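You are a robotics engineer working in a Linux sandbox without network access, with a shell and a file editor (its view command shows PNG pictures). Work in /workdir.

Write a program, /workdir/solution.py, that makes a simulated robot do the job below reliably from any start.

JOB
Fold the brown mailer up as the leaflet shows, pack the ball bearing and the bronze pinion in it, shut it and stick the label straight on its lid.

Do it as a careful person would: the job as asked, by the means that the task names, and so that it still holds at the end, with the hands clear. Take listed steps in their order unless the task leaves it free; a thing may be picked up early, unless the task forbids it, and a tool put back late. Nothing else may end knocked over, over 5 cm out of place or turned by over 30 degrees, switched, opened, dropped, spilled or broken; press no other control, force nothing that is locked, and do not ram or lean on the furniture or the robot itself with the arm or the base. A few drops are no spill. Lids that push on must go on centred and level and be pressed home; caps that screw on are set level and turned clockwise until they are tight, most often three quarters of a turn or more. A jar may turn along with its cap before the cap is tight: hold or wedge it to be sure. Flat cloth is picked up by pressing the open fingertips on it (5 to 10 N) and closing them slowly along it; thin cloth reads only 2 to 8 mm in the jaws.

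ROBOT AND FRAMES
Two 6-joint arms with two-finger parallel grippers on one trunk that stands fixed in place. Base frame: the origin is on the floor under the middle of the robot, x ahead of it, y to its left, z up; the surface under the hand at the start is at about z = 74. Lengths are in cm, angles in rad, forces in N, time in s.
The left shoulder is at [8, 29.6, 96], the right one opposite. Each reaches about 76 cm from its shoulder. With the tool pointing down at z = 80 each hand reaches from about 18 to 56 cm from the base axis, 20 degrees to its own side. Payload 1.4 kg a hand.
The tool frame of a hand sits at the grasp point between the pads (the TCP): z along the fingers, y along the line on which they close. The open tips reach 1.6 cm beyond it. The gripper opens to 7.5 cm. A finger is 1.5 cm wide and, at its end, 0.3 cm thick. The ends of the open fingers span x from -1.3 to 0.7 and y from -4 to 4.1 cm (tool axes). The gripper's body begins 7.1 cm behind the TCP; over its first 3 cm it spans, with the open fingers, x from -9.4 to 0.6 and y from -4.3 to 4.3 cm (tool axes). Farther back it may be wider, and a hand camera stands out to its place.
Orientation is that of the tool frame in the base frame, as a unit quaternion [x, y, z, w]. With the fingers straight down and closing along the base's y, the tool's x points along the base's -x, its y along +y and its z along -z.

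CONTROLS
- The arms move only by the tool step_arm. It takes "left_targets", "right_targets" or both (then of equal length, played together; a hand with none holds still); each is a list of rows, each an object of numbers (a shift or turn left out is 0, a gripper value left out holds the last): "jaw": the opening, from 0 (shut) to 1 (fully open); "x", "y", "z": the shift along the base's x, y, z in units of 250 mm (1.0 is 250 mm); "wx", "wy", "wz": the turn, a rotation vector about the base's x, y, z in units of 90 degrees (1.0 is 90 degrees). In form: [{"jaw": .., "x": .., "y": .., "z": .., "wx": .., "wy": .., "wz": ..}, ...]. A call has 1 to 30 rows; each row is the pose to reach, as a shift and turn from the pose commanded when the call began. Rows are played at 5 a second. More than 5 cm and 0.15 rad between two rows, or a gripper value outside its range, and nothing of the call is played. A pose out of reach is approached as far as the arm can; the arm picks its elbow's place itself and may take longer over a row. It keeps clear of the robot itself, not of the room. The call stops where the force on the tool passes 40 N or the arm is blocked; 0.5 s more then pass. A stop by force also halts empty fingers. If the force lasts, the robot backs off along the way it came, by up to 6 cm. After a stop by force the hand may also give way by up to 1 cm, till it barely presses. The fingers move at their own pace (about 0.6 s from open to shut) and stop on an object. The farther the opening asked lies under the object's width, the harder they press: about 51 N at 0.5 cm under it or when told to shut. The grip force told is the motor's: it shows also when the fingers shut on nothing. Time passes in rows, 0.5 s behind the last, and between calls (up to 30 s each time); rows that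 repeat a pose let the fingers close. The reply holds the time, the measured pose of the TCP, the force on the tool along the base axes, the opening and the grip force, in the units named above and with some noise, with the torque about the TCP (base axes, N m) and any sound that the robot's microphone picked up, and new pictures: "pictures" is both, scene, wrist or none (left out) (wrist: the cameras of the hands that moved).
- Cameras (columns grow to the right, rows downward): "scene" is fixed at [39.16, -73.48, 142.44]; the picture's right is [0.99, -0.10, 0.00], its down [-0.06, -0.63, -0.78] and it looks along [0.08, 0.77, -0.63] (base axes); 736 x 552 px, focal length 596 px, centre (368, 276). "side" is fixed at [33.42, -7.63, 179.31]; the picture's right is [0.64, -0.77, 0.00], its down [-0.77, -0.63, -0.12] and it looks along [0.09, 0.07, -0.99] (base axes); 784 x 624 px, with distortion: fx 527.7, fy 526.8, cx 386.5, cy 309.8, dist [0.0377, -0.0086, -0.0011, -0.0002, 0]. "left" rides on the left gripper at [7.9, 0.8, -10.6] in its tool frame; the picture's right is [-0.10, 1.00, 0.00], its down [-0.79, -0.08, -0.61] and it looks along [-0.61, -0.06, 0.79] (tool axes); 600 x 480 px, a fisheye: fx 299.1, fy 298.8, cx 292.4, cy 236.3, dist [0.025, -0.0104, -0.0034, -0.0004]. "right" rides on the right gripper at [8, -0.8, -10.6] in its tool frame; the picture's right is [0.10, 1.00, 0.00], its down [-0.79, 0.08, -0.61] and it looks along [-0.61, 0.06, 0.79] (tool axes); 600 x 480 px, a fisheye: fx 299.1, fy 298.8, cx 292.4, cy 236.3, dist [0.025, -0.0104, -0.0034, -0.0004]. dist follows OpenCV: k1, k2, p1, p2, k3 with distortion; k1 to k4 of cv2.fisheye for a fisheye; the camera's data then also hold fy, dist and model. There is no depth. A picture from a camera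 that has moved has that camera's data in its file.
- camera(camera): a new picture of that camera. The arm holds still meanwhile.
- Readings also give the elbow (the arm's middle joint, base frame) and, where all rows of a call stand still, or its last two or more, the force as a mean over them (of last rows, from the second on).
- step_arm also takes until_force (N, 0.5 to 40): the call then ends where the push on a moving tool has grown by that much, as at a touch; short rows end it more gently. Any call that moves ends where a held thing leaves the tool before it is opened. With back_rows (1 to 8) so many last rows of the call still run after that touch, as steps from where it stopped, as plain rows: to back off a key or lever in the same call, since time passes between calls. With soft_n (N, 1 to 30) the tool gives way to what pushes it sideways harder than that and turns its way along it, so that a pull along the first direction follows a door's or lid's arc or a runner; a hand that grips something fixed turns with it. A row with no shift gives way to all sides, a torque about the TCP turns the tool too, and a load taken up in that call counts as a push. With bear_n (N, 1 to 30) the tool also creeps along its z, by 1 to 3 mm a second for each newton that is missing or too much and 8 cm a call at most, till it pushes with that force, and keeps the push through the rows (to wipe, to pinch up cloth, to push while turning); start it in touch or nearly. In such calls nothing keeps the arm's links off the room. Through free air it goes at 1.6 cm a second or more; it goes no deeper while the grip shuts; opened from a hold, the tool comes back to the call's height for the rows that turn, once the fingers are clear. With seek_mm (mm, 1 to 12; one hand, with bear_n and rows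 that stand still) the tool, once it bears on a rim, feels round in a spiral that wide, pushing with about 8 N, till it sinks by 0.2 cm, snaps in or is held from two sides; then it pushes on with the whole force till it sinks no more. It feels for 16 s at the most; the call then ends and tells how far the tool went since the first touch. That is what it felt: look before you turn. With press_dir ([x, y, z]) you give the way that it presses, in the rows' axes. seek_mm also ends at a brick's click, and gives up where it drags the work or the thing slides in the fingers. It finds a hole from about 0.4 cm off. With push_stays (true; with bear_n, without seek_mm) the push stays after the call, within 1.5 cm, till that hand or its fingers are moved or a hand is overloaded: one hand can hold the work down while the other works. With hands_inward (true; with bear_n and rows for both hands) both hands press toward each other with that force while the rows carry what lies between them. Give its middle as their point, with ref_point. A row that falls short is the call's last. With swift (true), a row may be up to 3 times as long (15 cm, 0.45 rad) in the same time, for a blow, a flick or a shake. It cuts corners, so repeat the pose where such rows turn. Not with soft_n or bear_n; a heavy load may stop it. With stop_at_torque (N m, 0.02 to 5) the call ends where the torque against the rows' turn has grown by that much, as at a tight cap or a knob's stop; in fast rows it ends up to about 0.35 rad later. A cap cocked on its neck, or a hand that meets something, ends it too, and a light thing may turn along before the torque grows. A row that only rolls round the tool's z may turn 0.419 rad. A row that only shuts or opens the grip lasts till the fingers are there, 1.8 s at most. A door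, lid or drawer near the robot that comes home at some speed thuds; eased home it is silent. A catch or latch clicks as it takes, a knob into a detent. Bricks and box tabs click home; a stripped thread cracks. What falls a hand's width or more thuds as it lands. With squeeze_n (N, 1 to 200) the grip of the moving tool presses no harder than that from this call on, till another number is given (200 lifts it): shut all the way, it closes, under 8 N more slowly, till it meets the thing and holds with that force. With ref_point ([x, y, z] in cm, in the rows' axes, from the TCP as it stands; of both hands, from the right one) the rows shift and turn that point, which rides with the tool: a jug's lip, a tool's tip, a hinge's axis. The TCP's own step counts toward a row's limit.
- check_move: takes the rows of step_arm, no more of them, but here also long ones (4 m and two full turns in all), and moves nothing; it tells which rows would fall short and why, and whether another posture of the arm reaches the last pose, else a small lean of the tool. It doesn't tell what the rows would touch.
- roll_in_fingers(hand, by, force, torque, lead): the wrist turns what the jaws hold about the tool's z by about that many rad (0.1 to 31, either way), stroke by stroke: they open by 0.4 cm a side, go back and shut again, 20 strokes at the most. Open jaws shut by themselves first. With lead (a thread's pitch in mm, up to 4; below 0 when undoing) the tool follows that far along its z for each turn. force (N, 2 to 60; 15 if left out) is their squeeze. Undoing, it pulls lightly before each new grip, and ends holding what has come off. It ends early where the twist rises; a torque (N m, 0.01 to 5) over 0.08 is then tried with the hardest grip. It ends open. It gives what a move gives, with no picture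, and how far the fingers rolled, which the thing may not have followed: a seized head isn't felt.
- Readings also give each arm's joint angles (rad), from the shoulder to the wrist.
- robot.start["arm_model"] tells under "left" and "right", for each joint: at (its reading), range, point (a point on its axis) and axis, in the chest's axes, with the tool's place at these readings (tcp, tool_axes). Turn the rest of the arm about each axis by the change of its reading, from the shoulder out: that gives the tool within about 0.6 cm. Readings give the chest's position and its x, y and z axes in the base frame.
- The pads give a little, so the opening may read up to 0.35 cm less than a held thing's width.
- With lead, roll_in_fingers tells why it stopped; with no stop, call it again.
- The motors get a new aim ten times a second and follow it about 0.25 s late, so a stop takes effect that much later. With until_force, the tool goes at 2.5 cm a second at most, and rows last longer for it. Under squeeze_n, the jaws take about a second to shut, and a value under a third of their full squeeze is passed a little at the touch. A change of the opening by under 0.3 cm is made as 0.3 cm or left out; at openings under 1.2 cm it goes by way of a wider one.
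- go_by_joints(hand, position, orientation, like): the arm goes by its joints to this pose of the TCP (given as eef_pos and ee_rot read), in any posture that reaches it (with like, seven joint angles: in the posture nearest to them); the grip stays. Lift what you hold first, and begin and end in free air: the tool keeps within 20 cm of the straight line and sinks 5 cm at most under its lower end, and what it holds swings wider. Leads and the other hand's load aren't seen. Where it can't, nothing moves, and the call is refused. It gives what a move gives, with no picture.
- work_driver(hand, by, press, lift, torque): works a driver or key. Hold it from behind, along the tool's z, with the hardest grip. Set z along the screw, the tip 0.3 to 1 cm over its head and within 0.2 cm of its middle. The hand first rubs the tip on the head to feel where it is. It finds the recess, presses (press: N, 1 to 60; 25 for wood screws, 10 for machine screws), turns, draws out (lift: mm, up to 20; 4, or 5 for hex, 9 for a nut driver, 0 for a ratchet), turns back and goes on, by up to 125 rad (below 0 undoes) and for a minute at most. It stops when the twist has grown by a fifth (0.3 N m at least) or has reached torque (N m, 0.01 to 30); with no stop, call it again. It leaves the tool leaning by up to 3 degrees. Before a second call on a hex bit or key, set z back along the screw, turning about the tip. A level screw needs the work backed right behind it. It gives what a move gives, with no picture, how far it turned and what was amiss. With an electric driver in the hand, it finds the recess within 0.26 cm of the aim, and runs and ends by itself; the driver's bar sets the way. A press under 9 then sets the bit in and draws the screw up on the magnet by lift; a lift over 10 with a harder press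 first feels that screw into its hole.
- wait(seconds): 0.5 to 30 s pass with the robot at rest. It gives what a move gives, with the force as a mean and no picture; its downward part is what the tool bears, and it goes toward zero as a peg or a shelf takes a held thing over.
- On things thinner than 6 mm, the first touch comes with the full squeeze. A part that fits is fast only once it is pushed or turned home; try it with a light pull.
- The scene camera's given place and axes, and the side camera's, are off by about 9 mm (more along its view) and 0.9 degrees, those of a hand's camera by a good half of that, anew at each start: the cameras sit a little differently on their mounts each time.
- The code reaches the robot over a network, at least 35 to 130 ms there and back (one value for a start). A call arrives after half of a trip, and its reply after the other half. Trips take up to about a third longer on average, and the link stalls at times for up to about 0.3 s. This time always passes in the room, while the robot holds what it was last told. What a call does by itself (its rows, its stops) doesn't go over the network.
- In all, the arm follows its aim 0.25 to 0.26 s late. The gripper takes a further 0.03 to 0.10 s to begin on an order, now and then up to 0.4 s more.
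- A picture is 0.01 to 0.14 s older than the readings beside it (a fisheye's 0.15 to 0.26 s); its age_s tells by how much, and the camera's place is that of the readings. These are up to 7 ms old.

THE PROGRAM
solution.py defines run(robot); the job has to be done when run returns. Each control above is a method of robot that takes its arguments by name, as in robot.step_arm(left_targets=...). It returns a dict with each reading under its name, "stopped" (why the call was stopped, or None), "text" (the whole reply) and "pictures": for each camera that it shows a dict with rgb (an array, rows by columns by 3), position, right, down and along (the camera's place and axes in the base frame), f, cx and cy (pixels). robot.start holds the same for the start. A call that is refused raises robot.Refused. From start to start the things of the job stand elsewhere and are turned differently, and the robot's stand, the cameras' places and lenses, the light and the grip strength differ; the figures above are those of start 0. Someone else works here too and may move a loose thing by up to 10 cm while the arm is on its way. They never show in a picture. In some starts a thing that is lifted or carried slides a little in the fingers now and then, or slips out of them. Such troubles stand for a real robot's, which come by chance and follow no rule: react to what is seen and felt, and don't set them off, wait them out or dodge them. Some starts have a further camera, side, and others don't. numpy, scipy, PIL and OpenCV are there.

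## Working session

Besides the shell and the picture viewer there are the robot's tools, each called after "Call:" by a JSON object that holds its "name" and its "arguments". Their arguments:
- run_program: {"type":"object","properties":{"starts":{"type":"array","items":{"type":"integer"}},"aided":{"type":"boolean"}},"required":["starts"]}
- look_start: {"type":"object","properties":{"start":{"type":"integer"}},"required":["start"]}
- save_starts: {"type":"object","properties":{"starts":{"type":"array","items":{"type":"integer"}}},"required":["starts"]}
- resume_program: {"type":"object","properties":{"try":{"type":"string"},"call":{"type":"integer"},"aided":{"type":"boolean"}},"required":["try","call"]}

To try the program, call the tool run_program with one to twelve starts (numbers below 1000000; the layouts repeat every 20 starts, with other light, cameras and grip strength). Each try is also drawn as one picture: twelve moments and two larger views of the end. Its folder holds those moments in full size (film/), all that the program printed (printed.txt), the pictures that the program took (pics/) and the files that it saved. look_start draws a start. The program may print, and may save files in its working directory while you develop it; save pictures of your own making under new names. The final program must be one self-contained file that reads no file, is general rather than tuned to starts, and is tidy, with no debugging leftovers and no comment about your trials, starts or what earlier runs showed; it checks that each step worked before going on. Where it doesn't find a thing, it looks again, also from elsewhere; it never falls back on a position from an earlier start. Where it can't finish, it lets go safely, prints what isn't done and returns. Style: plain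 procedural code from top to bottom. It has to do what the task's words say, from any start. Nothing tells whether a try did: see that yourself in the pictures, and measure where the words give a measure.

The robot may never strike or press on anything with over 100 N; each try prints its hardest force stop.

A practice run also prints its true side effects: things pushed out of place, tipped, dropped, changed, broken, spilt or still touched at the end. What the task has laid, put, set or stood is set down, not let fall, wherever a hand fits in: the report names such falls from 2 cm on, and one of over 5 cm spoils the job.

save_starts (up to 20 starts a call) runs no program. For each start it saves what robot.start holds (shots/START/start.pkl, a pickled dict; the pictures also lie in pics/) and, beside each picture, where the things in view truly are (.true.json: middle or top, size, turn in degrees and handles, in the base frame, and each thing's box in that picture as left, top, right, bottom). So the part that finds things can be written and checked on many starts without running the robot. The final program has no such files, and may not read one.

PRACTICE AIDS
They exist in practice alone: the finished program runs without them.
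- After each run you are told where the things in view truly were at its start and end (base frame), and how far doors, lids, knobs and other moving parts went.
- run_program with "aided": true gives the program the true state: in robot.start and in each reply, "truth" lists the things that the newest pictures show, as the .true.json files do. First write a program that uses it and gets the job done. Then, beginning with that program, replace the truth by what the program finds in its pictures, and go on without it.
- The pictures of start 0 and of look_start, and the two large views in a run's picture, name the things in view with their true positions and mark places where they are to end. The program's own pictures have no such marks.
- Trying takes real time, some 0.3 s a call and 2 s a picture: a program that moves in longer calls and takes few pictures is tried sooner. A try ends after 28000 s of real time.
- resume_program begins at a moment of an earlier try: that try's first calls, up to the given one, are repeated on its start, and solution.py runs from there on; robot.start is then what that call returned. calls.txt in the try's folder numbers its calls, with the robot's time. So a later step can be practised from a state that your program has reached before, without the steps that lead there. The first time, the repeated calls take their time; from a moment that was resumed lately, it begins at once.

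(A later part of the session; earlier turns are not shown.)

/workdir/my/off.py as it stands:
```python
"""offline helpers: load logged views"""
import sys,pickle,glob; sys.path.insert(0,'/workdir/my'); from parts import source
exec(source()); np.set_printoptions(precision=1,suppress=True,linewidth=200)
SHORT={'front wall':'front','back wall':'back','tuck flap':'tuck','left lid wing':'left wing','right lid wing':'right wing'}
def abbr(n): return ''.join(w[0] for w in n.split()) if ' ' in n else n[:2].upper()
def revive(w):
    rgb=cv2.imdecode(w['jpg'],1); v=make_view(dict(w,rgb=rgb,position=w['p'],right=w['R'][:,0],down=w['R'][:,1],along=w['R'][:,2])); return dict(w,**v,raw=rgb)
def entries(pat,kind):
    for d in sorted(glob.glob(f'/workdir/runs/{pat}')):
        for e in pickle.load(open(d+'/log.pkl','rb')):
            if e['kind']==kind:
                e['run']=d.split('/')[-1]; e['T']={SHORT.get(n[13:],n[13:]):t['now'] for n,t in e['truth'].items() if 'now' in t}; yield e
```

```bash
cd /workdir/my && ls && cat t40.py
```

```text
a.png
b.png
bak063
body.py
body_pinch.py
cal_11.pkl
cal_16.pkl
cal_2.pkl
cal_7.pkl
dev.py
dev_extra.py
dry.py
dry2.py
dry_extra.py
dryall.sh
ed.py
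geo.py
kin.py
lib0.py
lib1.py
lib2.py
lib3.py
lib4.py
lin55.pkl
mk.py
mk.sh
mont.py
off.py
p0.py
p1.py
p2.py
p2b.py
p2c.py
p2d.py
p3.py
p4.py
p4b.py
p5.py
parts.py
rec55.pkl
rec_007.pkl
sc_0.png
sc_12.png
sc_16.png
sc_4.png
sc_8.png
show.sh
srch.py
st.py
st_025.py
st_051.py
st_053.py
st_054.py
st_cal.py
t1.py
t10.py
t11.py
t12.py
t13.py
t14.py
t15.py
t16.py
t17.py
t18.py
t19.py
t2.py
t20.py
t21.py
t22.py
t23.py
t24.py
t25.py
t26.py
t27.py
t28.py
t29.py
t3.py
t30.py
t31.py
t32.py
t33.py
t34.py
t35.py
t36.py
t37.py
t38.py
t39.py
t4.py
t40.py
t5.py
t6.py
t7.py
t8.py
t9.py
tmpl.npy
tmpl.py
vis.py
from off import *
import time
for e in entries('060_start1','box'):
    if e['stage']==20:
        V=[revive(w) for w in e['views']]; STATE['views']=V; T=e['truth']['label']
        if T['tilt']>10:
            st=pickle.loads(pickle.load(open('/workdir/runs/060_start1/marks.pkl','rb'))[20][1]); ARM.update(st['ARM']); w=V[-1]
            tip_now=lambda k: tip_pose(k,w['q']-w['way']*PLAY); az=st['STATE']['box'][2]; t=time.time()
            print(label_in_hand(az,28),STATE['score'],tip_now(-1)[0],az,np.array(T['centre'])+e['gauge']*[1,1,0],T['yaw']+90+e['gauge'][2],time.time()-t)
            for d in range(-4,17,2): print(d,*(np.r_[fit_label(vs,(rz(az)@ry(28+d),tip_now(-1)[0]),(2.6,0,0),2,6)].round(2).tolist() for vs in ([V[0]],[V[-2]],[V[0],V[-2]])))
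        else: print(see_label(V[-2],(*e['box'][:2],0),80.2,4),STATE['score'],np.array(T['centre'])+e['gauge']*[1,1,0],T['yaw']+90+e['gauge'][2])
```

```bash
cd /workdir/my && cat parts.py && cat p0.py p1.py
```

```text
import os
FILES=['p0.py','p1.py','p2.py','p2b.py','p2c.py','p2d.py','p3.py','p4.py','p4b.py','p5.py']
def source():
    d=os.path.dirname(os.path.abspath(__file__))
    return '\n\n\n'.join(open(f'{d}/{f}').read().strip('\n') for f in FILES if os.path.exists(f'{d}/{f}'))+'\n'
"""Folds the brown mailer, packs the bearing and the pinion, shuts it and labels it.

Lengths are in cm, forces in N and angles in degrees, joint angles aside. The box frame sits in the
middle of the mailer's base: u points to the lid, v to the left and z up from the table.
"""
import re

import cv2
import numpy as np
from scipy.optimize import least_squares
from scipy.spatial.transform import Rotation

TABLE = 74.0
CARD = 0.28
HAND = {1: 'left', -1: 'right'}
MIRROR = np.diag([1.0, -1.0, 1.0])

STATE = {}
ARM = {}


# ---------------------------------------------------------------- geometry

def cs(angle):
    return np.cos(np.radians(angle)), np.sin(np.radians(angle))


def turn(axis, angle):
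    c, s = cs(angle)
    K = np.array([[0, -axis[2], axis[1]], [axis[2], 0, -axis[0]], [-axis[1], axis[0], 0]])
    return np.eye(3) + s * K + (1 - c) * K @ K


def rx(angle):
    return turn((1, 0, 0), angle)


def ry(angle):
    return turn((0, 1, 0), angle)


def rz(angle):
    return turn((0, 0, 1), angle)


def rotvec(R):
    return Rotation.from_matrix(R).as_rotvec()


def matrix(vector):
    return cv2.Rodrigues(np.asarray(vector, float))[0]


def blend(x, knots, rows):
    return np.array([np.interp(x, knots, column) for column in np.array(rows, float).T])


def aimed(azimuth, tilt, roll=0):
    """Tool orientation: the fingers tilt from straight down toward the azimuth."""
    return rz(azimuth) @ ry(-tilt) @ np.diag([-1.0, 1.0, -1.0]) @ rz(roll)


def astride(pitch, lean=0):
    """Tool orientation that pinches a panel standing at this pitch, leaning in from the left."""
    return aimed(0, 90 - pitch, 90) @ ry(-lean)


# ---------------------------------------------------------------- the arms

JOINTS = [0, 1, 3, 4, 5, 6]
TIP = np.array([0.1, 0, 1.6])
STIFFNESS = np.array([8000, 8000, 8000, 1000, 1000, 1000])
FRICTION = np.radians([.25, .75, .57, .48, .42, .36])
PLAY = np.radians([.25, .05, .05, .04, .08, .02])
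# An arm's errors: six joint offsets, then shift and turn of its shoulder and of its camera.
ERROR_MEAN = np.array([-.5, 1.4, -.8, 1.5, 0, 0] + [0, 0, 0, 0, -.7, 0] + [0] * 6)
ERROR_SPREAD = np.array([3.0] * 6 + [.3, .3, .3, .5, .5, .2] + [.4] * 6)


def require(condition, trouble):
    if not condition:
        raise RuntimeError(trouble)


def load_arm(start, k):
    given = start['arm_model'][HAND[k]]
    chest = np.array(start['chest position'])
    at, limits, points, axes = (np.array(given[key])[JOINTS] for key in ('at', 'range', 'point', 'axis'))
    model = dict(at=at, limits=limits, points=points + chest, axes=axes / np.linalg.norm(axes, axis=1)[:, None],
                 tcp=given['tcp'] + chest, R=Rotation.from_matrix(np.array(given['tool_axes']).T).as_matrix())
    ARM[k] = dict(nominal=model, errors=ERROR_MEAN, real=corrected(model, ERROR_MEAN), jaw=1.0)
    resync(k)


def corrected(model, errors):
    tilt, shoulder = matrix(np.radians(errors[9:12])), model['points'][0]
    shift = shoulder - tilt @ shoulder + errors[6:9]
    return dict(model, at=model['at'] - np.radians(errors[:6]), points=model['points'] @ tilt.T + shift,
                axes=model['axes'] @ tilt.T, tcp=tilt @ model['tcp'] + shift, R=tilt @ model['R'])


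def forward(model, q):
    """The TCP and the tool's orientation, and each joint's point and axis."""
    R, t, points, axes = np.eye(3), np.zeros(3), [], []
    for point, axis, angle in zip(model['points'], model['axes'], q - model['at']):
        points.append(R @ point + t)
        axes.append(R @ axis)
        R = R @ matrix(axis * angle)
        t = points[-1] - R @ point
    return R @ model['tcp'] + t, R @ model['R'], np.array(points), np.array(axes)


def inverse(model, tip, R, q):
    """The joint angles near q that bring the fingertips to a pose, and by how much they miss it.

    At a joint's limit the orientation gives way sooner than the position.
    """
    low, high = (model['limits'] + [0.06, -0.06]).T
    for _ in range(25):
        tcp, now, points, axes = forward(model, q)
        miss = np.r_[tip - tcp - now @ TIP, 6 * rotvec(R @ now.T)]
        if np.linalg.norm(miss) < 3e-3:
            break
        jacobian = np.vstack([np.cross(axes, tcp + now @ TIP - points).T, 6 * axes.T])
        for _ in range(2):
            change = np.linalg.solve(jacobian.T @ jacobian + 0.2 * np.eye(6), jacobian.T @ miss)
            jacobian[:, ((q <= low) & (change < 0)) | ((q >= high) & (change > 0))] = 0
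        q = np.clip(q + change * 0.4 / max(0.4, np.abs(change).max()), low, high)
    return q, np.linalg.norm(miss)


def reading(k, name):
    return STATE['reply'][f'{HAND[k]}_{name}']


def joints(k):
    return np.array(reading(k, 'joint angles'))[JOINTS]


def resync(k):
    ARM[k].update(command=joints(k), aim=joints(k), way=np.zeros(6), load=np.zeros(6))


def tip_pose(k, q):
    tcp, R = forward(ARM[k]['real'], q)[:2]
    return tcp + R @ TIP, R


def tip_now(k):
    return tip_pose(k, joints(k) - ARM[k]['way'] * PLAY)


def yielding(model, q, load):
    """How far the soft joints must be driven past q for the fingertips to exert this load."""
    tcp, R, points, axes = forward(model, q)
    return (np.cross(axes, tcp + R @ TIP - points) @ load[:3] + axes @ load[3:]) / STIFFNESS


def goal(k, tip, R, jaw=0, force=(0, 0, 0), torque=(0, 0, 0)):
    """A way point in the base frame, with the force and torque (N cm) to exert there."""
    return dict(k=k, tip=np.array(tip, float), R=R, jaw=jaw, load=np.r_[force, torque])


def in_box(point):
    x, y, yaw = STATE['box']
    return rz(yaw) @ point + [x, y, TABLE]


def spot(k, point, R, jaw=0, finger=0, force=(0, 0, 0), torque=(0, 0, 0)):
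    """A way point in the box frame, given for the left hand and mirrored for the right one.

    With finger at 1 or -1, that fingertip goes to the point instead of the middle of the jaws.
    """
    lever = R[:, 1] * finger * 3.75 * jaw
    point, torque = point - lever, torque + np.cross(lever, force)
    if k < 0:
        point, force, torque, R = MIRROR @ point, MIRROR @ force, -MIRROR @ torque, MIRROR @ R @ MIRROR
    yaw = rz(STATE['box'][2])
    return goal(k, in_box(point), yaw @ R, jaw, yaw @ force, yaw @ torque)


def plan(paths, step):
    """Each hand's states along its way points, with commands that lead by friction and load."""
    states = {path[0]['k']: [] for path in paths}
    last = {k: dict(ARM[k], **dict(zip(('tip', 'R'), tip_pose(k, ARM[k]['aim'])))) for k in states}
    for index in range(max(map(len, paths))):
        legs = [(last[path[0]['k']], path[min(index, len(path) - 1)]) for path in paths]
        count = int(np.ceil(max(max(np.linalg.norm(b['tip'] - a['tip']) / step - 0.01, 1,
                                    np.linalg.norm(rotvec(b['R'] @ a['R'].T)) / 0.11,
                                    np.linalg.norm((b['load'] - a['load'])[:3]) / 5) for a, b in legs)))
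        for a, b in legs:
            k, aim, way = b['k'], a['aim'], a['way']
            for part in np.arange(1, count + 1) / count:
                tip, load, jaw = (a[key] + (b[key] - a[key]) * part for key in ('tip', 'load', 'jaw'))
                q, _ = inverse(ARM[k]['real'], tip, matrix(rotvec(b['R'] @ a['R'].T) * part) @ a['R'], aim)
                aim, way = q, np.clip(way + (q - aim) / np.radians(0.4), -1, 1)
                command = aim + way * (FRICTION + PLAY) + yielding(ARM[k]['real'], aim, load)
                states[k].append(dict(aim=aim, way=way, command=command, load=load, jaw=jaw))
            last[k] = dict(b, aim=aim, way=way)
    return states


def make_rows(states, first, pace):
    """The rows of one call from this state on, and for each row the state that it leads to."""
    rows, leads = {k: [] for k in states}, []
    origin = {k: forward(ARM[k]['nominal'], ARM[k]['command']) for k in states}
    for index in range(first, max(map(len, states.values()))):
        legs = {k: (states[k][index - 1]['command'] if index > first else ARM[k]['command'],
                    states[k][index]['command']) for k in states}
        ends = [[forward(ARM[k]['nominal'], q) for q in leg] for k, leg in legs.items()]
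        count = 1 + int(max(max(np.linalg.norm(b[0] - a[0]) / pace, np.linalg.norm(rotvec(b[1] @ a[1].T)) / 0.135)
                            for a, b in ends))
        if len(leads) + count > 30:
            break
        leads += [index] * count
        for k, (a, b) in legs.items():
            for part in np.arange(1, count + 1) / count:
                tcp, R = forward(ARM[k]['nominal'], a + (b - a) * part)[:2]
                values = *(tcp - origin[k][0]) / 25, *rotvec(R @ origin[k][1].T) / (np.pi / 2), \
                    np.clip(states[k][index]['jaw'], 0, 1)
                rows[k].append(dict(zip(('x', 'y', 'z', 'wx', 'wy', 'wz', 'jaw'), map(float, values))))
    return rows, leads


def move(*paths, step=3.0, hold=0, **options):
    """Moves one hand or both together, each to a way point or along a list of them.

    After a first stop by force the rest is tried slowly; a second one ends the step.
    """
    states = plan([path if isinstance(path, list) else [path] for path in paths], step)
    for k in states:
        states[k] += states[k][-1:] * hold
    index, pace = 0, 4.3
    while index < max(map(len, states.values())):
        rows, leads = make_rows(states, index, pace)
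        reply = STATE['reply'] = STATE['robot'].step_arm(**{f'{HAND[k]}_targets': rows[k] for k in rows}, **options)
        STATE['sounds'] += reply.get('heard') or ''
        trouble = reply['stopped'] or next((reply[key] for key in reply if 'out of reach' in key), None)
        row = re.search(r'row (\d+)', trouble or '')
        index = leads[min(len(leads), int(row.group(1))) - 1] if row else leads[-1]
        if reply['stopped']:
            for k in states:
                resync(k)
            if 'until_force' in options:
                return
            if 'left the tool' not in trouble:
                require(row and 'force' in trouble and pace > 1, f'the arm stopped ({trouble})')
                pace = 0.7
            continue
        for k in states:
            state = states[k][index]
            lag = joints(k) - state['aim'] if trouble else 0
            ARM[k].update(state, aim=state['aim'] + lag, command=state['command'] + lag)
        index += 1
```

```bash
cd /workdir/my && cat p2.py p2b.py
```

```text
# ---------------------------------------------------------------- the mailer's shape

def make_panels():
    """Each panel's parent, hinge point, hinge axis and outline on the flat blank."""
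    def mirrored(points):
        return [(u, -v) for u, v in points[::-1]]

    middle = {
        'base': (None, 0, 0, [(-5.9, 9.33), (5.9, 9.33)]),
        'front': ('base', -5.9, 1, [(-11, .01), (-11.3, .8), (-12, 1.15), (-12, 9), (-5.9, 9)]),
        'back': ('base', 5.9, -1, [(5.9, 9), (11.96, 9)]),
        'lid': ('back', 11.96, -1, [(11.96, 8.23), (23.4, 8.23)]),
        'tuck': ('lid', 23.4, -1, [(23.4, 7.7), (26.7, 7.7), (27.8, 7.4), (28.6, 6.6), (28.9, 5.5)])}
    sides = {
        'front ear': ('front', 9, [(-11.8, 9), (-11.6, 12), (-10.2, 14.3), (-6.2, 14.3), (-6.2, 9)]),
        'back ear': ('back', 9, [(6.2, 9), (6.2, 14.3), (10.2, 14.3), (11.6, 12), (11.8, 9)]),
        'outer wall': ('base', 9.33, [(-6, 9.33), (-6, 15.44), (6, 15.44), (6, 9.33)]),
        'wall top': ('outer wall', 15.44, [(-5.65, 15.44), (-5.65, 16.11), (5.65, 16.11), (5.65, 15.44)]),
        'inner wall': ('wall top', 16.11, [(-5.65, 16.11), (-5.3, 22), (5.3, 22), (5.65, 16.11)]),
        'wing': ('lid', 8.23, [(12.3, 8.23), (12.9, 9.8), (14.3, 11.4), (17.1, 13.4), (21.1, 13.4),
                               (22.8, 8.23)])}
    panels = {name: (parent, (u, 0, 0), (0, sign, 0), half + mirrored(half))
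              for name, (parent, u, sign, half) in middle.items()}
    for k, side in HAND.items():
        for name, (parent, v, outline) in sides.items():
            parent = parent if parent in middle else f'{side} {parent}'
            panels[f'{side} {name}'] = (parent, (0, k * v, 0), (k, 0, 0), outline if k > 0 else mirrored(outline))
    return panels


def rim_points(outline, step=0.5):
    corners = np.array(outline, float)
    points = []
    for a, b in zip(corners, np.roll(corners, -1, 0)):
        count = max(1, round(np.linalg.norm(b - a) / step))
        points += [a + (b - a) * i / count for i in range(count)]
    return np.array(points)


def face_points(outline, step=1.2):
    grid = np.mgrid[-12.3:29:step, -21.6:22:step].reshape(2, -1).T
    return grid[[cv2.pointPolygonTest(np.float32(outline), tuple(p), False) > 0 for p in grid]]


PANELS = make_panels()
RIMS = {name: rim_points(panel[3]) for name, panel in PANELS.items()}
FACES = {name: face_points(panel[3]) for name, panel in PANELS.items()}


def frames(box, folds):
    """For each panel, the turn and shift that take it from the flat blank to its place."""
    placed = {'base': (rz(box[2]), np.array([box[0], box[1], TABLE + CARD / 2]))}
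    for name, (parent, point, axis, _) in PANELS.items():
        if parent:
            R, t = placed[parent]
            fold = turn(axis, folds.get(name, 0))
            placed[name] = (R @ fold, t + R @ (point - fold @ point))
    return placed


def place(frame, points):
    return points @ frame[0][:, :2].T + frame[1]


# ---------------------------------------------------------------- pictures

def make_view(picture):
    """A picture with its camera and its colour maps, balanced on the green table top."""
    view = {key: picture.get(key) for key in ('f', 'cx', 'cy', 'dist', 'model')}
    view['fy'] = picture.get('fy') or picture['f']
    view['p'] = np.array(picture['position'], float)
    view['R'] = Rotation.from_matrix(np.array([picture[key] for key in ('right', 'down', 'along')]).T).as_matrix()
    rgb = view['rgb'] = cv2.GaussianBlur(picture['rgb'].astype('f4'), (0, 0), 0.8)
    red, yellow = np.log((rgb[..., 0] + 6) / (rgb[..., 1] + 6)), np.log((rgb[..., 1] + 6) / (rgb[..., 2] + 6))
    table = (red < -0.07) & (yellow > 0.08) & (rgb[..., 1] > 60)
    red -= np.median(red[table]) if table.any() else -0.18
    yellow -= np.median(yellow[table]) if table.any() else 0.26
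    view['red'], view['yellow'], view['warm'] = red, yellow, rgb[..., 0] - rgb[..., 1]
    view['table'] = ((red < 0.11) & (yellow > -0.12) & (rgb[..., 1] > 30)).astype('f4')
    view['card'] = ((red > 0.28) & (red < 0.75) & (yellow > -0.02)).astype('f4')
    return view


def project(view, points):
    x, y, z = np.moveaxis((points - view['p']) @ view['R'], -1, 0)
    k = view['dist']
    if view['model'] == 'fisheye':
        r = np.maximum(np.hypot(x, y), 1e-9)
        t = np.arctan2(r, z)
        s = np.minimum(t, 1.2) ** 2
        scale = t * (1 + s * (k[0] + s * (k[1] + s * (k[2] + s * k[3])))) / r
        x, y = x * scale, y * scale
    else:
        x, y = x / z, y / z
        if k is not None:
            s = np.minimum(x * x + y * y, 2)
            scale = 1 + s * (k[0] + s * (k[1] + s * k[4]))
            x, y = (x * scale + 2 * k[2] * x * y + k[3] * (s + 2 * x * x),
                    y * scale + 2 * k[3] * x * y + k[2] * (s + 2 * y * y))
    return np.stack([view['cx'] + view['f'] * x, view['cy'] + view['fy'] * y], -1)


def sample(image, pixels):
    pixels = np.asarray(pixels, 'f4')
    values = cv2.remap(image, pixels.reshape(len(pixels), -1, 2), None, cv2.INTER_LINEAR)
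    return values.reshape(pixels.shape[:-1] + image.shape[2:])


def silhouette(view, placed):
    mask = np.zeros(view['red'].shape, np.uint8)
    for name, frame in placed.items():
        for side in (-0.5, 0.5):
            pixels = project(view, place(frame, RIMS[name]) + side * CARD * frame[0][:, 2])
            cv2.fillPoly(mask, [np.int32(pixels * 16)], 1, shift=4)
    return mask.astype('f4')


def slopes(view, points, normals):
    """How far each point's image moves along its normal per cm that the point moves."""
    moved = project(view, points[:, None] + 0.01 * np.eye(3)) - project(view, points)[:, None]
    return (moved * normals[:, None]).sum(-1) / 0.01


def strongest(response, offsets, reach, least):
    """For each row of responses, the offset of the best peak near zero, and whether there is one."""
    weighed = response * np.exp(-0.5 * (offsets / reach) ** 2)
    rows, best = np.arange(len(response)), np.clip(weighed.argmax(1), 1, len(offsets) - 2)
    before, peak, after = (response[rows, best + i] for i in (-1, 0, 1))
    shift = np.clip(0.5 * (before - after) / np.minimum(before - 2 * peak + after, -1e-6), -1, 1)
    return offsets[best] + shift * (offsets[1] - offsets[0]), weighed[rows, best] > least


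def card_edges(view, placed, reach):
    """Matches the mailer's silhouette with edges between card and table, up to reach pixels away.

    Returns the matched points, their panels, their slopes and how far outward each edge lies.
    """
    owner = np.repeat(np.arange(len(RIMS)), [len(rim) for rim in RIMS.values()])
    a = np.concatenate([place(placed[name], rim) for name, rim in RIMS.items()])
    b = np.concatenate([place(placed[name], np.roll(rim, -1, 0)) for name, rim in RIMS.items()])
    faces = np.array([frame[0][:, 2] for frame in placed.values()])[owner]
    points, along = (a + b) / 2, project(view, b) - project(view, a)
    length = np.linalg.norm(along, axis=1)
    normals = along[:, ::-1] * [1, -1] / np.maximum(length, 1e-9)[:, None]
    mask, pixels = silhouette(view, placed), project(view, points)
    gap = np.abs((slopes(view, points, normals) * faces).sum(1))[:, None] * CARD / 2 + 1.6
    ahead, behind = (sample(mask, pixels + side * gap * normals) for side in (1, -1))
    normals *= np.sign(behind - ahead)[:, None]
    points += faces * np.sign((slopes(view, points, normals) * faces).sum(1))[:, None] * CARD / 2
    keep = (np.minimum(ahead, behind) < 0.3) & (np.maximum(ahead, behind) > 0.7) & (length > 0.3)
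    if not keep.any():
        return points[keep], owner[keep], points[keep], length[keep]
    points, normals, owner = points[keep], normals[keep], owner[keep]
    offsets = np.arange(-reach - 5, reach + 5.1, 0.5)
    line = project(view, points)[:, None] + offsets[:, None] * normals[:, None]
    warm, card, table = (sample(view[key], line) for key in ('warm', 'card', 'table'))
    response = (warm[:, 4:-8] - warm[:, 8:-4]) * (card[:, :-12] > 0.3) * (table[:, 12:] > 0.3)
    errors, found = strongest(response, offsets[6:-6], reach, 7)
    return points[found], owner[found], slopes(view, points, normals)[found], errors[found]


def robust_step(jacobian, errors, scale, prior, pull=0):
    """A least-squares step that ignores outliers; also its information matrix and the weights."""
    step = np.zeros(jacobian.shape[1])
    for widen in (4, 3, 2, 1, 1, 1):
        weights = 1 / (1 + ((errors - jacobian @ step) / (scale * widen)) ** 2) ** 2
        information = (jacobian.T * weights) @ jacobian
        step = np.linalg.solve(information + prior, (jacobian.T * weights) @ errors + pull)
    return step, information, weights


def align(view, placed, reaches):
    """Moves the view's camera till the mailer's outline fits; returns how well that fixes the camera."""
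    for reach in reaches:
        points, _, slope, errors = card_edges(view, placed, reach)
        jacobian = -np.c_[slope, np.cross(points - view['p'], slope)]
        step, information, weights = robust_step(jacobian, errors, max(reach / 4, 0.8),
                                                 np.diag([1, 1, 1, 100, 100, 100]) * reach)
        view['p'], view['R'] = view['p'] + step[:3], matrix(step[3:]) @ view['R']
    return information, weights.sum()


def scan(score, cloud, pose, rounds):
    """The level pose near the given one at which a cloud of points scores best, and that score."""
    for shift, count, angle, turns in rounds:
        grid = np.mgrid[-count:count + 1, -count:count + 1, 0:1].reshape(3, -1).T * shift + [pose[0], pose[1], 0]
        best = []
        for yaw in pose[2] + np.arange(-turns, turns + 1) * angle:
            scores = score(grid[:, None] + cloud @ rz(yaw).T)
            best.append((scores.max(), *grid[scores.argmax(), :2], yaw))
        top, *pose = max(best)
    return np.array(pose), top


def search(views, box, folds, rounds):
    """The pose near box at which the mailer covers the most card and the least table."""
    def score(points):
        return sum(sample(0.5 * view['card'] - view['table'], project(view, points)).mean(1) for view in views)

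    placed = frames((0, 0, 0), folds)
    return scan(score, np.concatenate([place(placed[name], face) for name, face in FACES.items()]), box, rounds)[0]
# ---------------------------------------------------------------- calibration and tracking

def wrist_camera(view, model, errors):
    """Where a hand's camera truly was, given the arm's corrected model and its errors."""
    tcp, R = forward(ARM[view['k']]['nominal'], view['q'])[:2]
    real_tcp, real_R = forward(model, view['q'] - view['way'] * PLAY)[:2]
    return (real_tcp + real_R @ (R.T @ (view['told'][0] - tcp) + errors[12:15]),
            real_R @ matrix(np.radians(errors[15:])) @ R.T @ view['told'][1])


def put_camera(view):
    if 'k' in view:
        view['p'], view['R'] = wrist_camera(view, ARM[view['k']]['real'], ARM[view['k']]['errors'])
    elif view['name'] in STATE['cameras']:
        view['p'], view['R'] = STATE['cameras'][view['name']]


def look(camera):
    """A new view from a fixed camera, given by its name, or from a hand's, given by its side."""
    name = HAND.get(camera, camera)
    view = dict(make_view(STATE['robot'].camera(camera=name)['pictures'][name]), name=name)
    if camera in HAND:
        view.update(k=camera, q=joints(camera), way=ARM[camera]['way'], told=(view['p'], view['R']))
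    put_camera(view)
    return view


def box_motion(box, other):
    """The turn and shift that carry things from one box pose to another."""
    R = rz(other[2] - box[2])
    return R, np.r_[other[:2], 0] - R @ np.r_[box[:2], 0]


def fit_arms(views, box):
    """Finds the arms' errors, and the blank's pose, that explain where the views were taken."""
    def residuals(x):
        errors = {1: x[3:21], -1: x[21:]}
        models = {k: corrected(ARM[k]['nominal'], errors[k]) for k in HAND}
        R, t = box_motion(box, x[:3])
        parts = [(errors[k] - ERROR_MEAN) / ERROR_SPREAD for k in HAND]
        for view in views:
            p, axes = wrist_camera(view, models[view['k']], errors[view['k']])
            parts.append(view['trust'] @ np.r_[R @ view['p'] + t - p, rotvec(R @ view['R'] @ axes.T)])
        return np.concatenate(parts)

    fit = least_squares(residuals, np.r_[box, ARM[1]['errors'], ARM[-1]['errors']], loss='soft_l1', f_scale=2,
                        max_nfev=15, ftol=1e-4)
    for k, errors in ((1, fit.x[3:21]), (-1, fit.x[21:])):
        ARM[k].update(errors=errors, real=corrected(ARM[k]['nominal'], errors))
    return fit.x[:3], np.median(np.abs(fit.fun))


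def align_afresh(view, box, reaches):
    R, t = box_motion(search([view], box, {}, [(1.5, 4, 4, 3), (.5, 2, 1.5, 2)]), box)
    view['p'], view['R'] = R @ view['p'] + t, R @ view['R']
    return align(view, frames(box, {}), reaches)


def calibrate(wrist_views, fixed_views, box):
    """Uses the flat blank as a target for the arms and all cameras; returns whether it all agrees."""
    for attempt in range(3):
        for view in wrist_views:
            put_camera(view)
            information, view['matches'] = (align(view, frames(box, {}), (12, 8, 5, 3, 2, 2)) if attempt else
                                            align_afresh(view, box, (30, 24, 18, 12, 8, 5, 3)))
            scatter = np.linalg.inv(information + 1e-3 * np.eye(6)) + np.diag([1e-3] * 3 + [1e-6] * 3)
            view['trust'] = np.linalg.cholesky(np.linalg.inv(scatter)).T
        box, misfit = fit_arms([view for view in wrist_views if view['matches'] > 30], box)
    STATE['box'] = box
    for view in fixed_views:
        if align_afresh(view, box, (12, 8, 5, 3, 2, 2))[1] > 60:
            STATE['cameras'][view['name']] = view['p'], view['R']
    return misfit < 2 and 'scene' in STATE['cameras']
```

```bash
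cd /workdir/my && cat p2c.py p2d.py
```

```text
def hinge(placed, name):
    """A point on a panel's hinge, the hinge's axis, and which panels turn with it."""
    parent, point, axis, _ = PANELS[name]
    R, t = placed[parent]
    carried = {name}
    for other, panel in PANELS.items():
        if panel[0] in carried:
            carried.add(other)
    return R @ point + t, R @ axis, np.array([other in carried for other in PANELS])


def fit_box(views, box, folds):
    """Fits the box's pose and the given folds to the views; also tells how many edge points agree."""
    x = expected = np.r_[box, list(folds.values())]
    spread = np.r_[3, 3, 10, [4] * len(folds), [0.1] * 3 * len(views)]
    for reach in (1.6, 1.1, 0.7, 0.45, 0.3):
        placed = frames(x[:3], dict(zip(folds, x[3:])))
        hinges = [(placed['base'][1], [0, 0, 1], np.ones(len(PANELS)))] + [hinge(placed, name) for name in folds]
        jacobians, misses = [], []
        for index, view in enumerate(views):
            pixels = max(2, round(reach * view['f'] / np.linalg.norm(view['p'] - placed['base'][1])))
            points, owner, slope, errors = card_edges(view, placed, pixels)
            turns = [np.radians(np.cross(points - origin, slope) @ axis) * carried[owner]
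                     for origin, axis, carried in hinges]
            own_shift = np.kron(np.eye(len(views))[index], slope)
            jacobians.append(np.c_[slope[:, :2], np.transpose(turns), own_shift] / max(pixels / 4, 0.8))
            misses.append(errors / max(pixels / 4, 0.8))
        pull = np.r_[expected - x, np.zeros(3 * len(views))] / spread ** 2
        step, _, weights = robust_step(np.vstack(jacobians), np.concatenate(misses), 1, np.diag(spread ** -2.0), pull)
        x = x + step[:len(x)]
    return x[:3], dict(zip(folds, x[3:])), weights.sum()


def locate(folds=None):
    """Finds the mailer anew with all cameras, expecting these newly made folds."""
    STATE['folds'].update(folds or {})
    views = STATE['views'] = [look(camera) for camera in (*STATE['cameras'], 1, -1)]
    guesses = [STATE['box'], search(views[:-2], STATE['box'], STATE['folds'], [(2, 6, 8, 3), (.7, 2, 3, 2)])]
    box, angles, matches = max((fit_box(views, guess, STATE['folds']) for guess in guesses), key=lambda fit: fit[2])
    require(matches > 25, 'the mailer is not to be seen')
    STATE.update(box=box, angles=angles, matches=matches)


def coverage(folds):
    """How much more card than table (cm2) the last views show within the outline that these folds give."""
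    placed = frames(STATE['box'], {**STATE['angles'], **folds})
    return sum((silhouette(view, placed) * (view['card'] - view['table'])).sum()
               * (np.linalg.norm(view['p'] - placed['base'][1]) / view['f']) ** 2 for view in STATE['views'])


def confirm(folds):
    """Finds the mailer anew and checks that no lesser fold fits the pictures better than these."""
    before = {name: STATE['folds'].get(name, 0) for name in folds}
    locate(folds)
    rivals = {name: max((coverage({name: angle}), angle) for angle in np.linspace(before[name], folds[name], 5)[:-1])
              for name in folds}
    short = {name: angle for name, (area, angle) in rivals.items() if area > coverage({}) + 25}
    STATE['folds'].update(short)
    require(not short, f"the {' and the '.join(short)} did not stay folded")


def table_edge(views):
    """The x at which the table begins, from the views that look down on its near edge."""
    x = np.arange(18, 36, 0.1)
    grid = np.stack(np.meshgrid(x, np.arange(-18, 24.0), TABLE), -1)[:, :, 0]
    rises = []
    for view in views:
        pixels = project(view, grid)
        top = sample(view['table'], pixels)
        off = (1 - top - sample(view['card'], pixels)) * (sample(view['rgb'][..., 1], pixels) > 30)
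        rises.append((top[:, 6:] * off[:, :-6]).sum(0) * (view['p'][0] > x[3:-3] + 3))
    return x[3:-3][np.convolve(np.sum(rises, 0), np.hanning(9), 'same').argmax()]


# ---------------------------------------------------------------- finding the parts and the label

BOARD = TABLE + 1.2
FEEDER = TABLE + 7.5
PARTS = {'ball bearing': dict(diameter=5.2, height=1.6, weight=1.3, rings=(1.4, 1.9, 2.4), red=(0.08, 0.36)),
         'bronze pinion': dict(diameter=5.5, height=1.7, weight=2.7, rings=(1.0, 0.55, 2.0), red=(0.52, 1.5))}
CIRCLE = np.array([(*cs(angle), 0) for angle in range(0, 360, 30)])


def see_part(name, view, near, reach):
    """A part's centre, known by its colour and by a dark ring between two light ones; or None."""
    part, light = PARTS[name], np.log(view['rgb'].mean(2) + 6)
    tint = ((view['red'] > part['red'][0]) & (view['red'] < part['red'][1])).astype('f4')

    def score(points):
        pixels = project(view, points).reshape(len(points), 3, -1, 2)
        first, dark, second = np.moveaxis(sample(light, pixels), 1, 0)
        return np.tanh((np.minimum(first, second) - dark) / 0.6).mean(1) * sample(tint, pixels).mean((1, 2))

    for floor in (BOARD, TABLE):
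        cloud = np.concatenate([CIRCLE * radius for radius in part['rings']]) + [0, 0, floor + part['height']]
        pose, best = scan(score, cloud, (*near[:2], 0), [(0.25, reach * 4, 0, 0), (0.05, 5, 0, 0)])
        if sample(view['table'], project(view, 3.6 * CIRCLE + [*pose[:2], floor])).mean() < 0.6:
            break
    STATE['score'] = best
    return np.array([*pose[:2], floor + part['height'] / 2]) if best > 0.25 else None


def label_rim(margin):
    """Points along the label's edges, so far outside them."""
    ends = [(side * (3.8 + margin), v, 0) for side in (1, -1) for v in np.linspace(-2.3, 2.3, 6)]
    return np.array(ends + [(u, side * (2.85 + margin), 0) for side in (1, -1) for u in np.linspace(-3.2, 3.2, 8)])


def fit_label(views, plane, pose, reach, turns):
    """The white label's pose near the given one within a plane (its axes and origin), and how well it fits."""
    blues = [np.log(view['rgb'][..., 2] + 6) for view in views]

    def score(points):
        rims = [np.split(sample(blue, project(view, points @ plane[0].T + plane[1])), 2, 1)
                for view, blue in zip(views, blues)]
        return sum(np.tanh((inside - outside) / 0.4).mean(1) for inside, outside in rims)

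    for margin, rounds in ((0.35, [(0.4, int(reach / 0.4), 6, turns)]), (0.12, [(.12, 4, 1.5, 4), (.04, 3, .4, 4)])):
        pose, best = scan(score, np.r_[label_rim(-margin), label_rim(margin)], pose, rounds)
    STATE['score'] = best
    return pose, best


def see_label(view, near, z, reach):
    """The centre and the heading of the label that lies level at this height; or None."""
    pose, best = fit_label([view], (np.eye(3), (0, 0, z)), near, reach, 9)
    return (np.array([*pose[:2], z]), pose[2]) if best > 0.4 else None


def label_in_hand(azimuth, pitch):
    """The label's pose in the right jaws, from the fingertips: ahead, to the left and turned; or None."""
    views, tip = [STATE['views'][0], STATE['views'][-2]], tip_now(-1)[0]
    pose, best = max((fit_label(views, (rz(azimuth) @ ry(pitch + droop), tip), (2.6, 0, 0), 2, 6)
                      for droop in range(-4, 17, 2)), key=lambda fit: fit[1])
    STATE['score'] = best
    return pose if best > 0.45 else None
```

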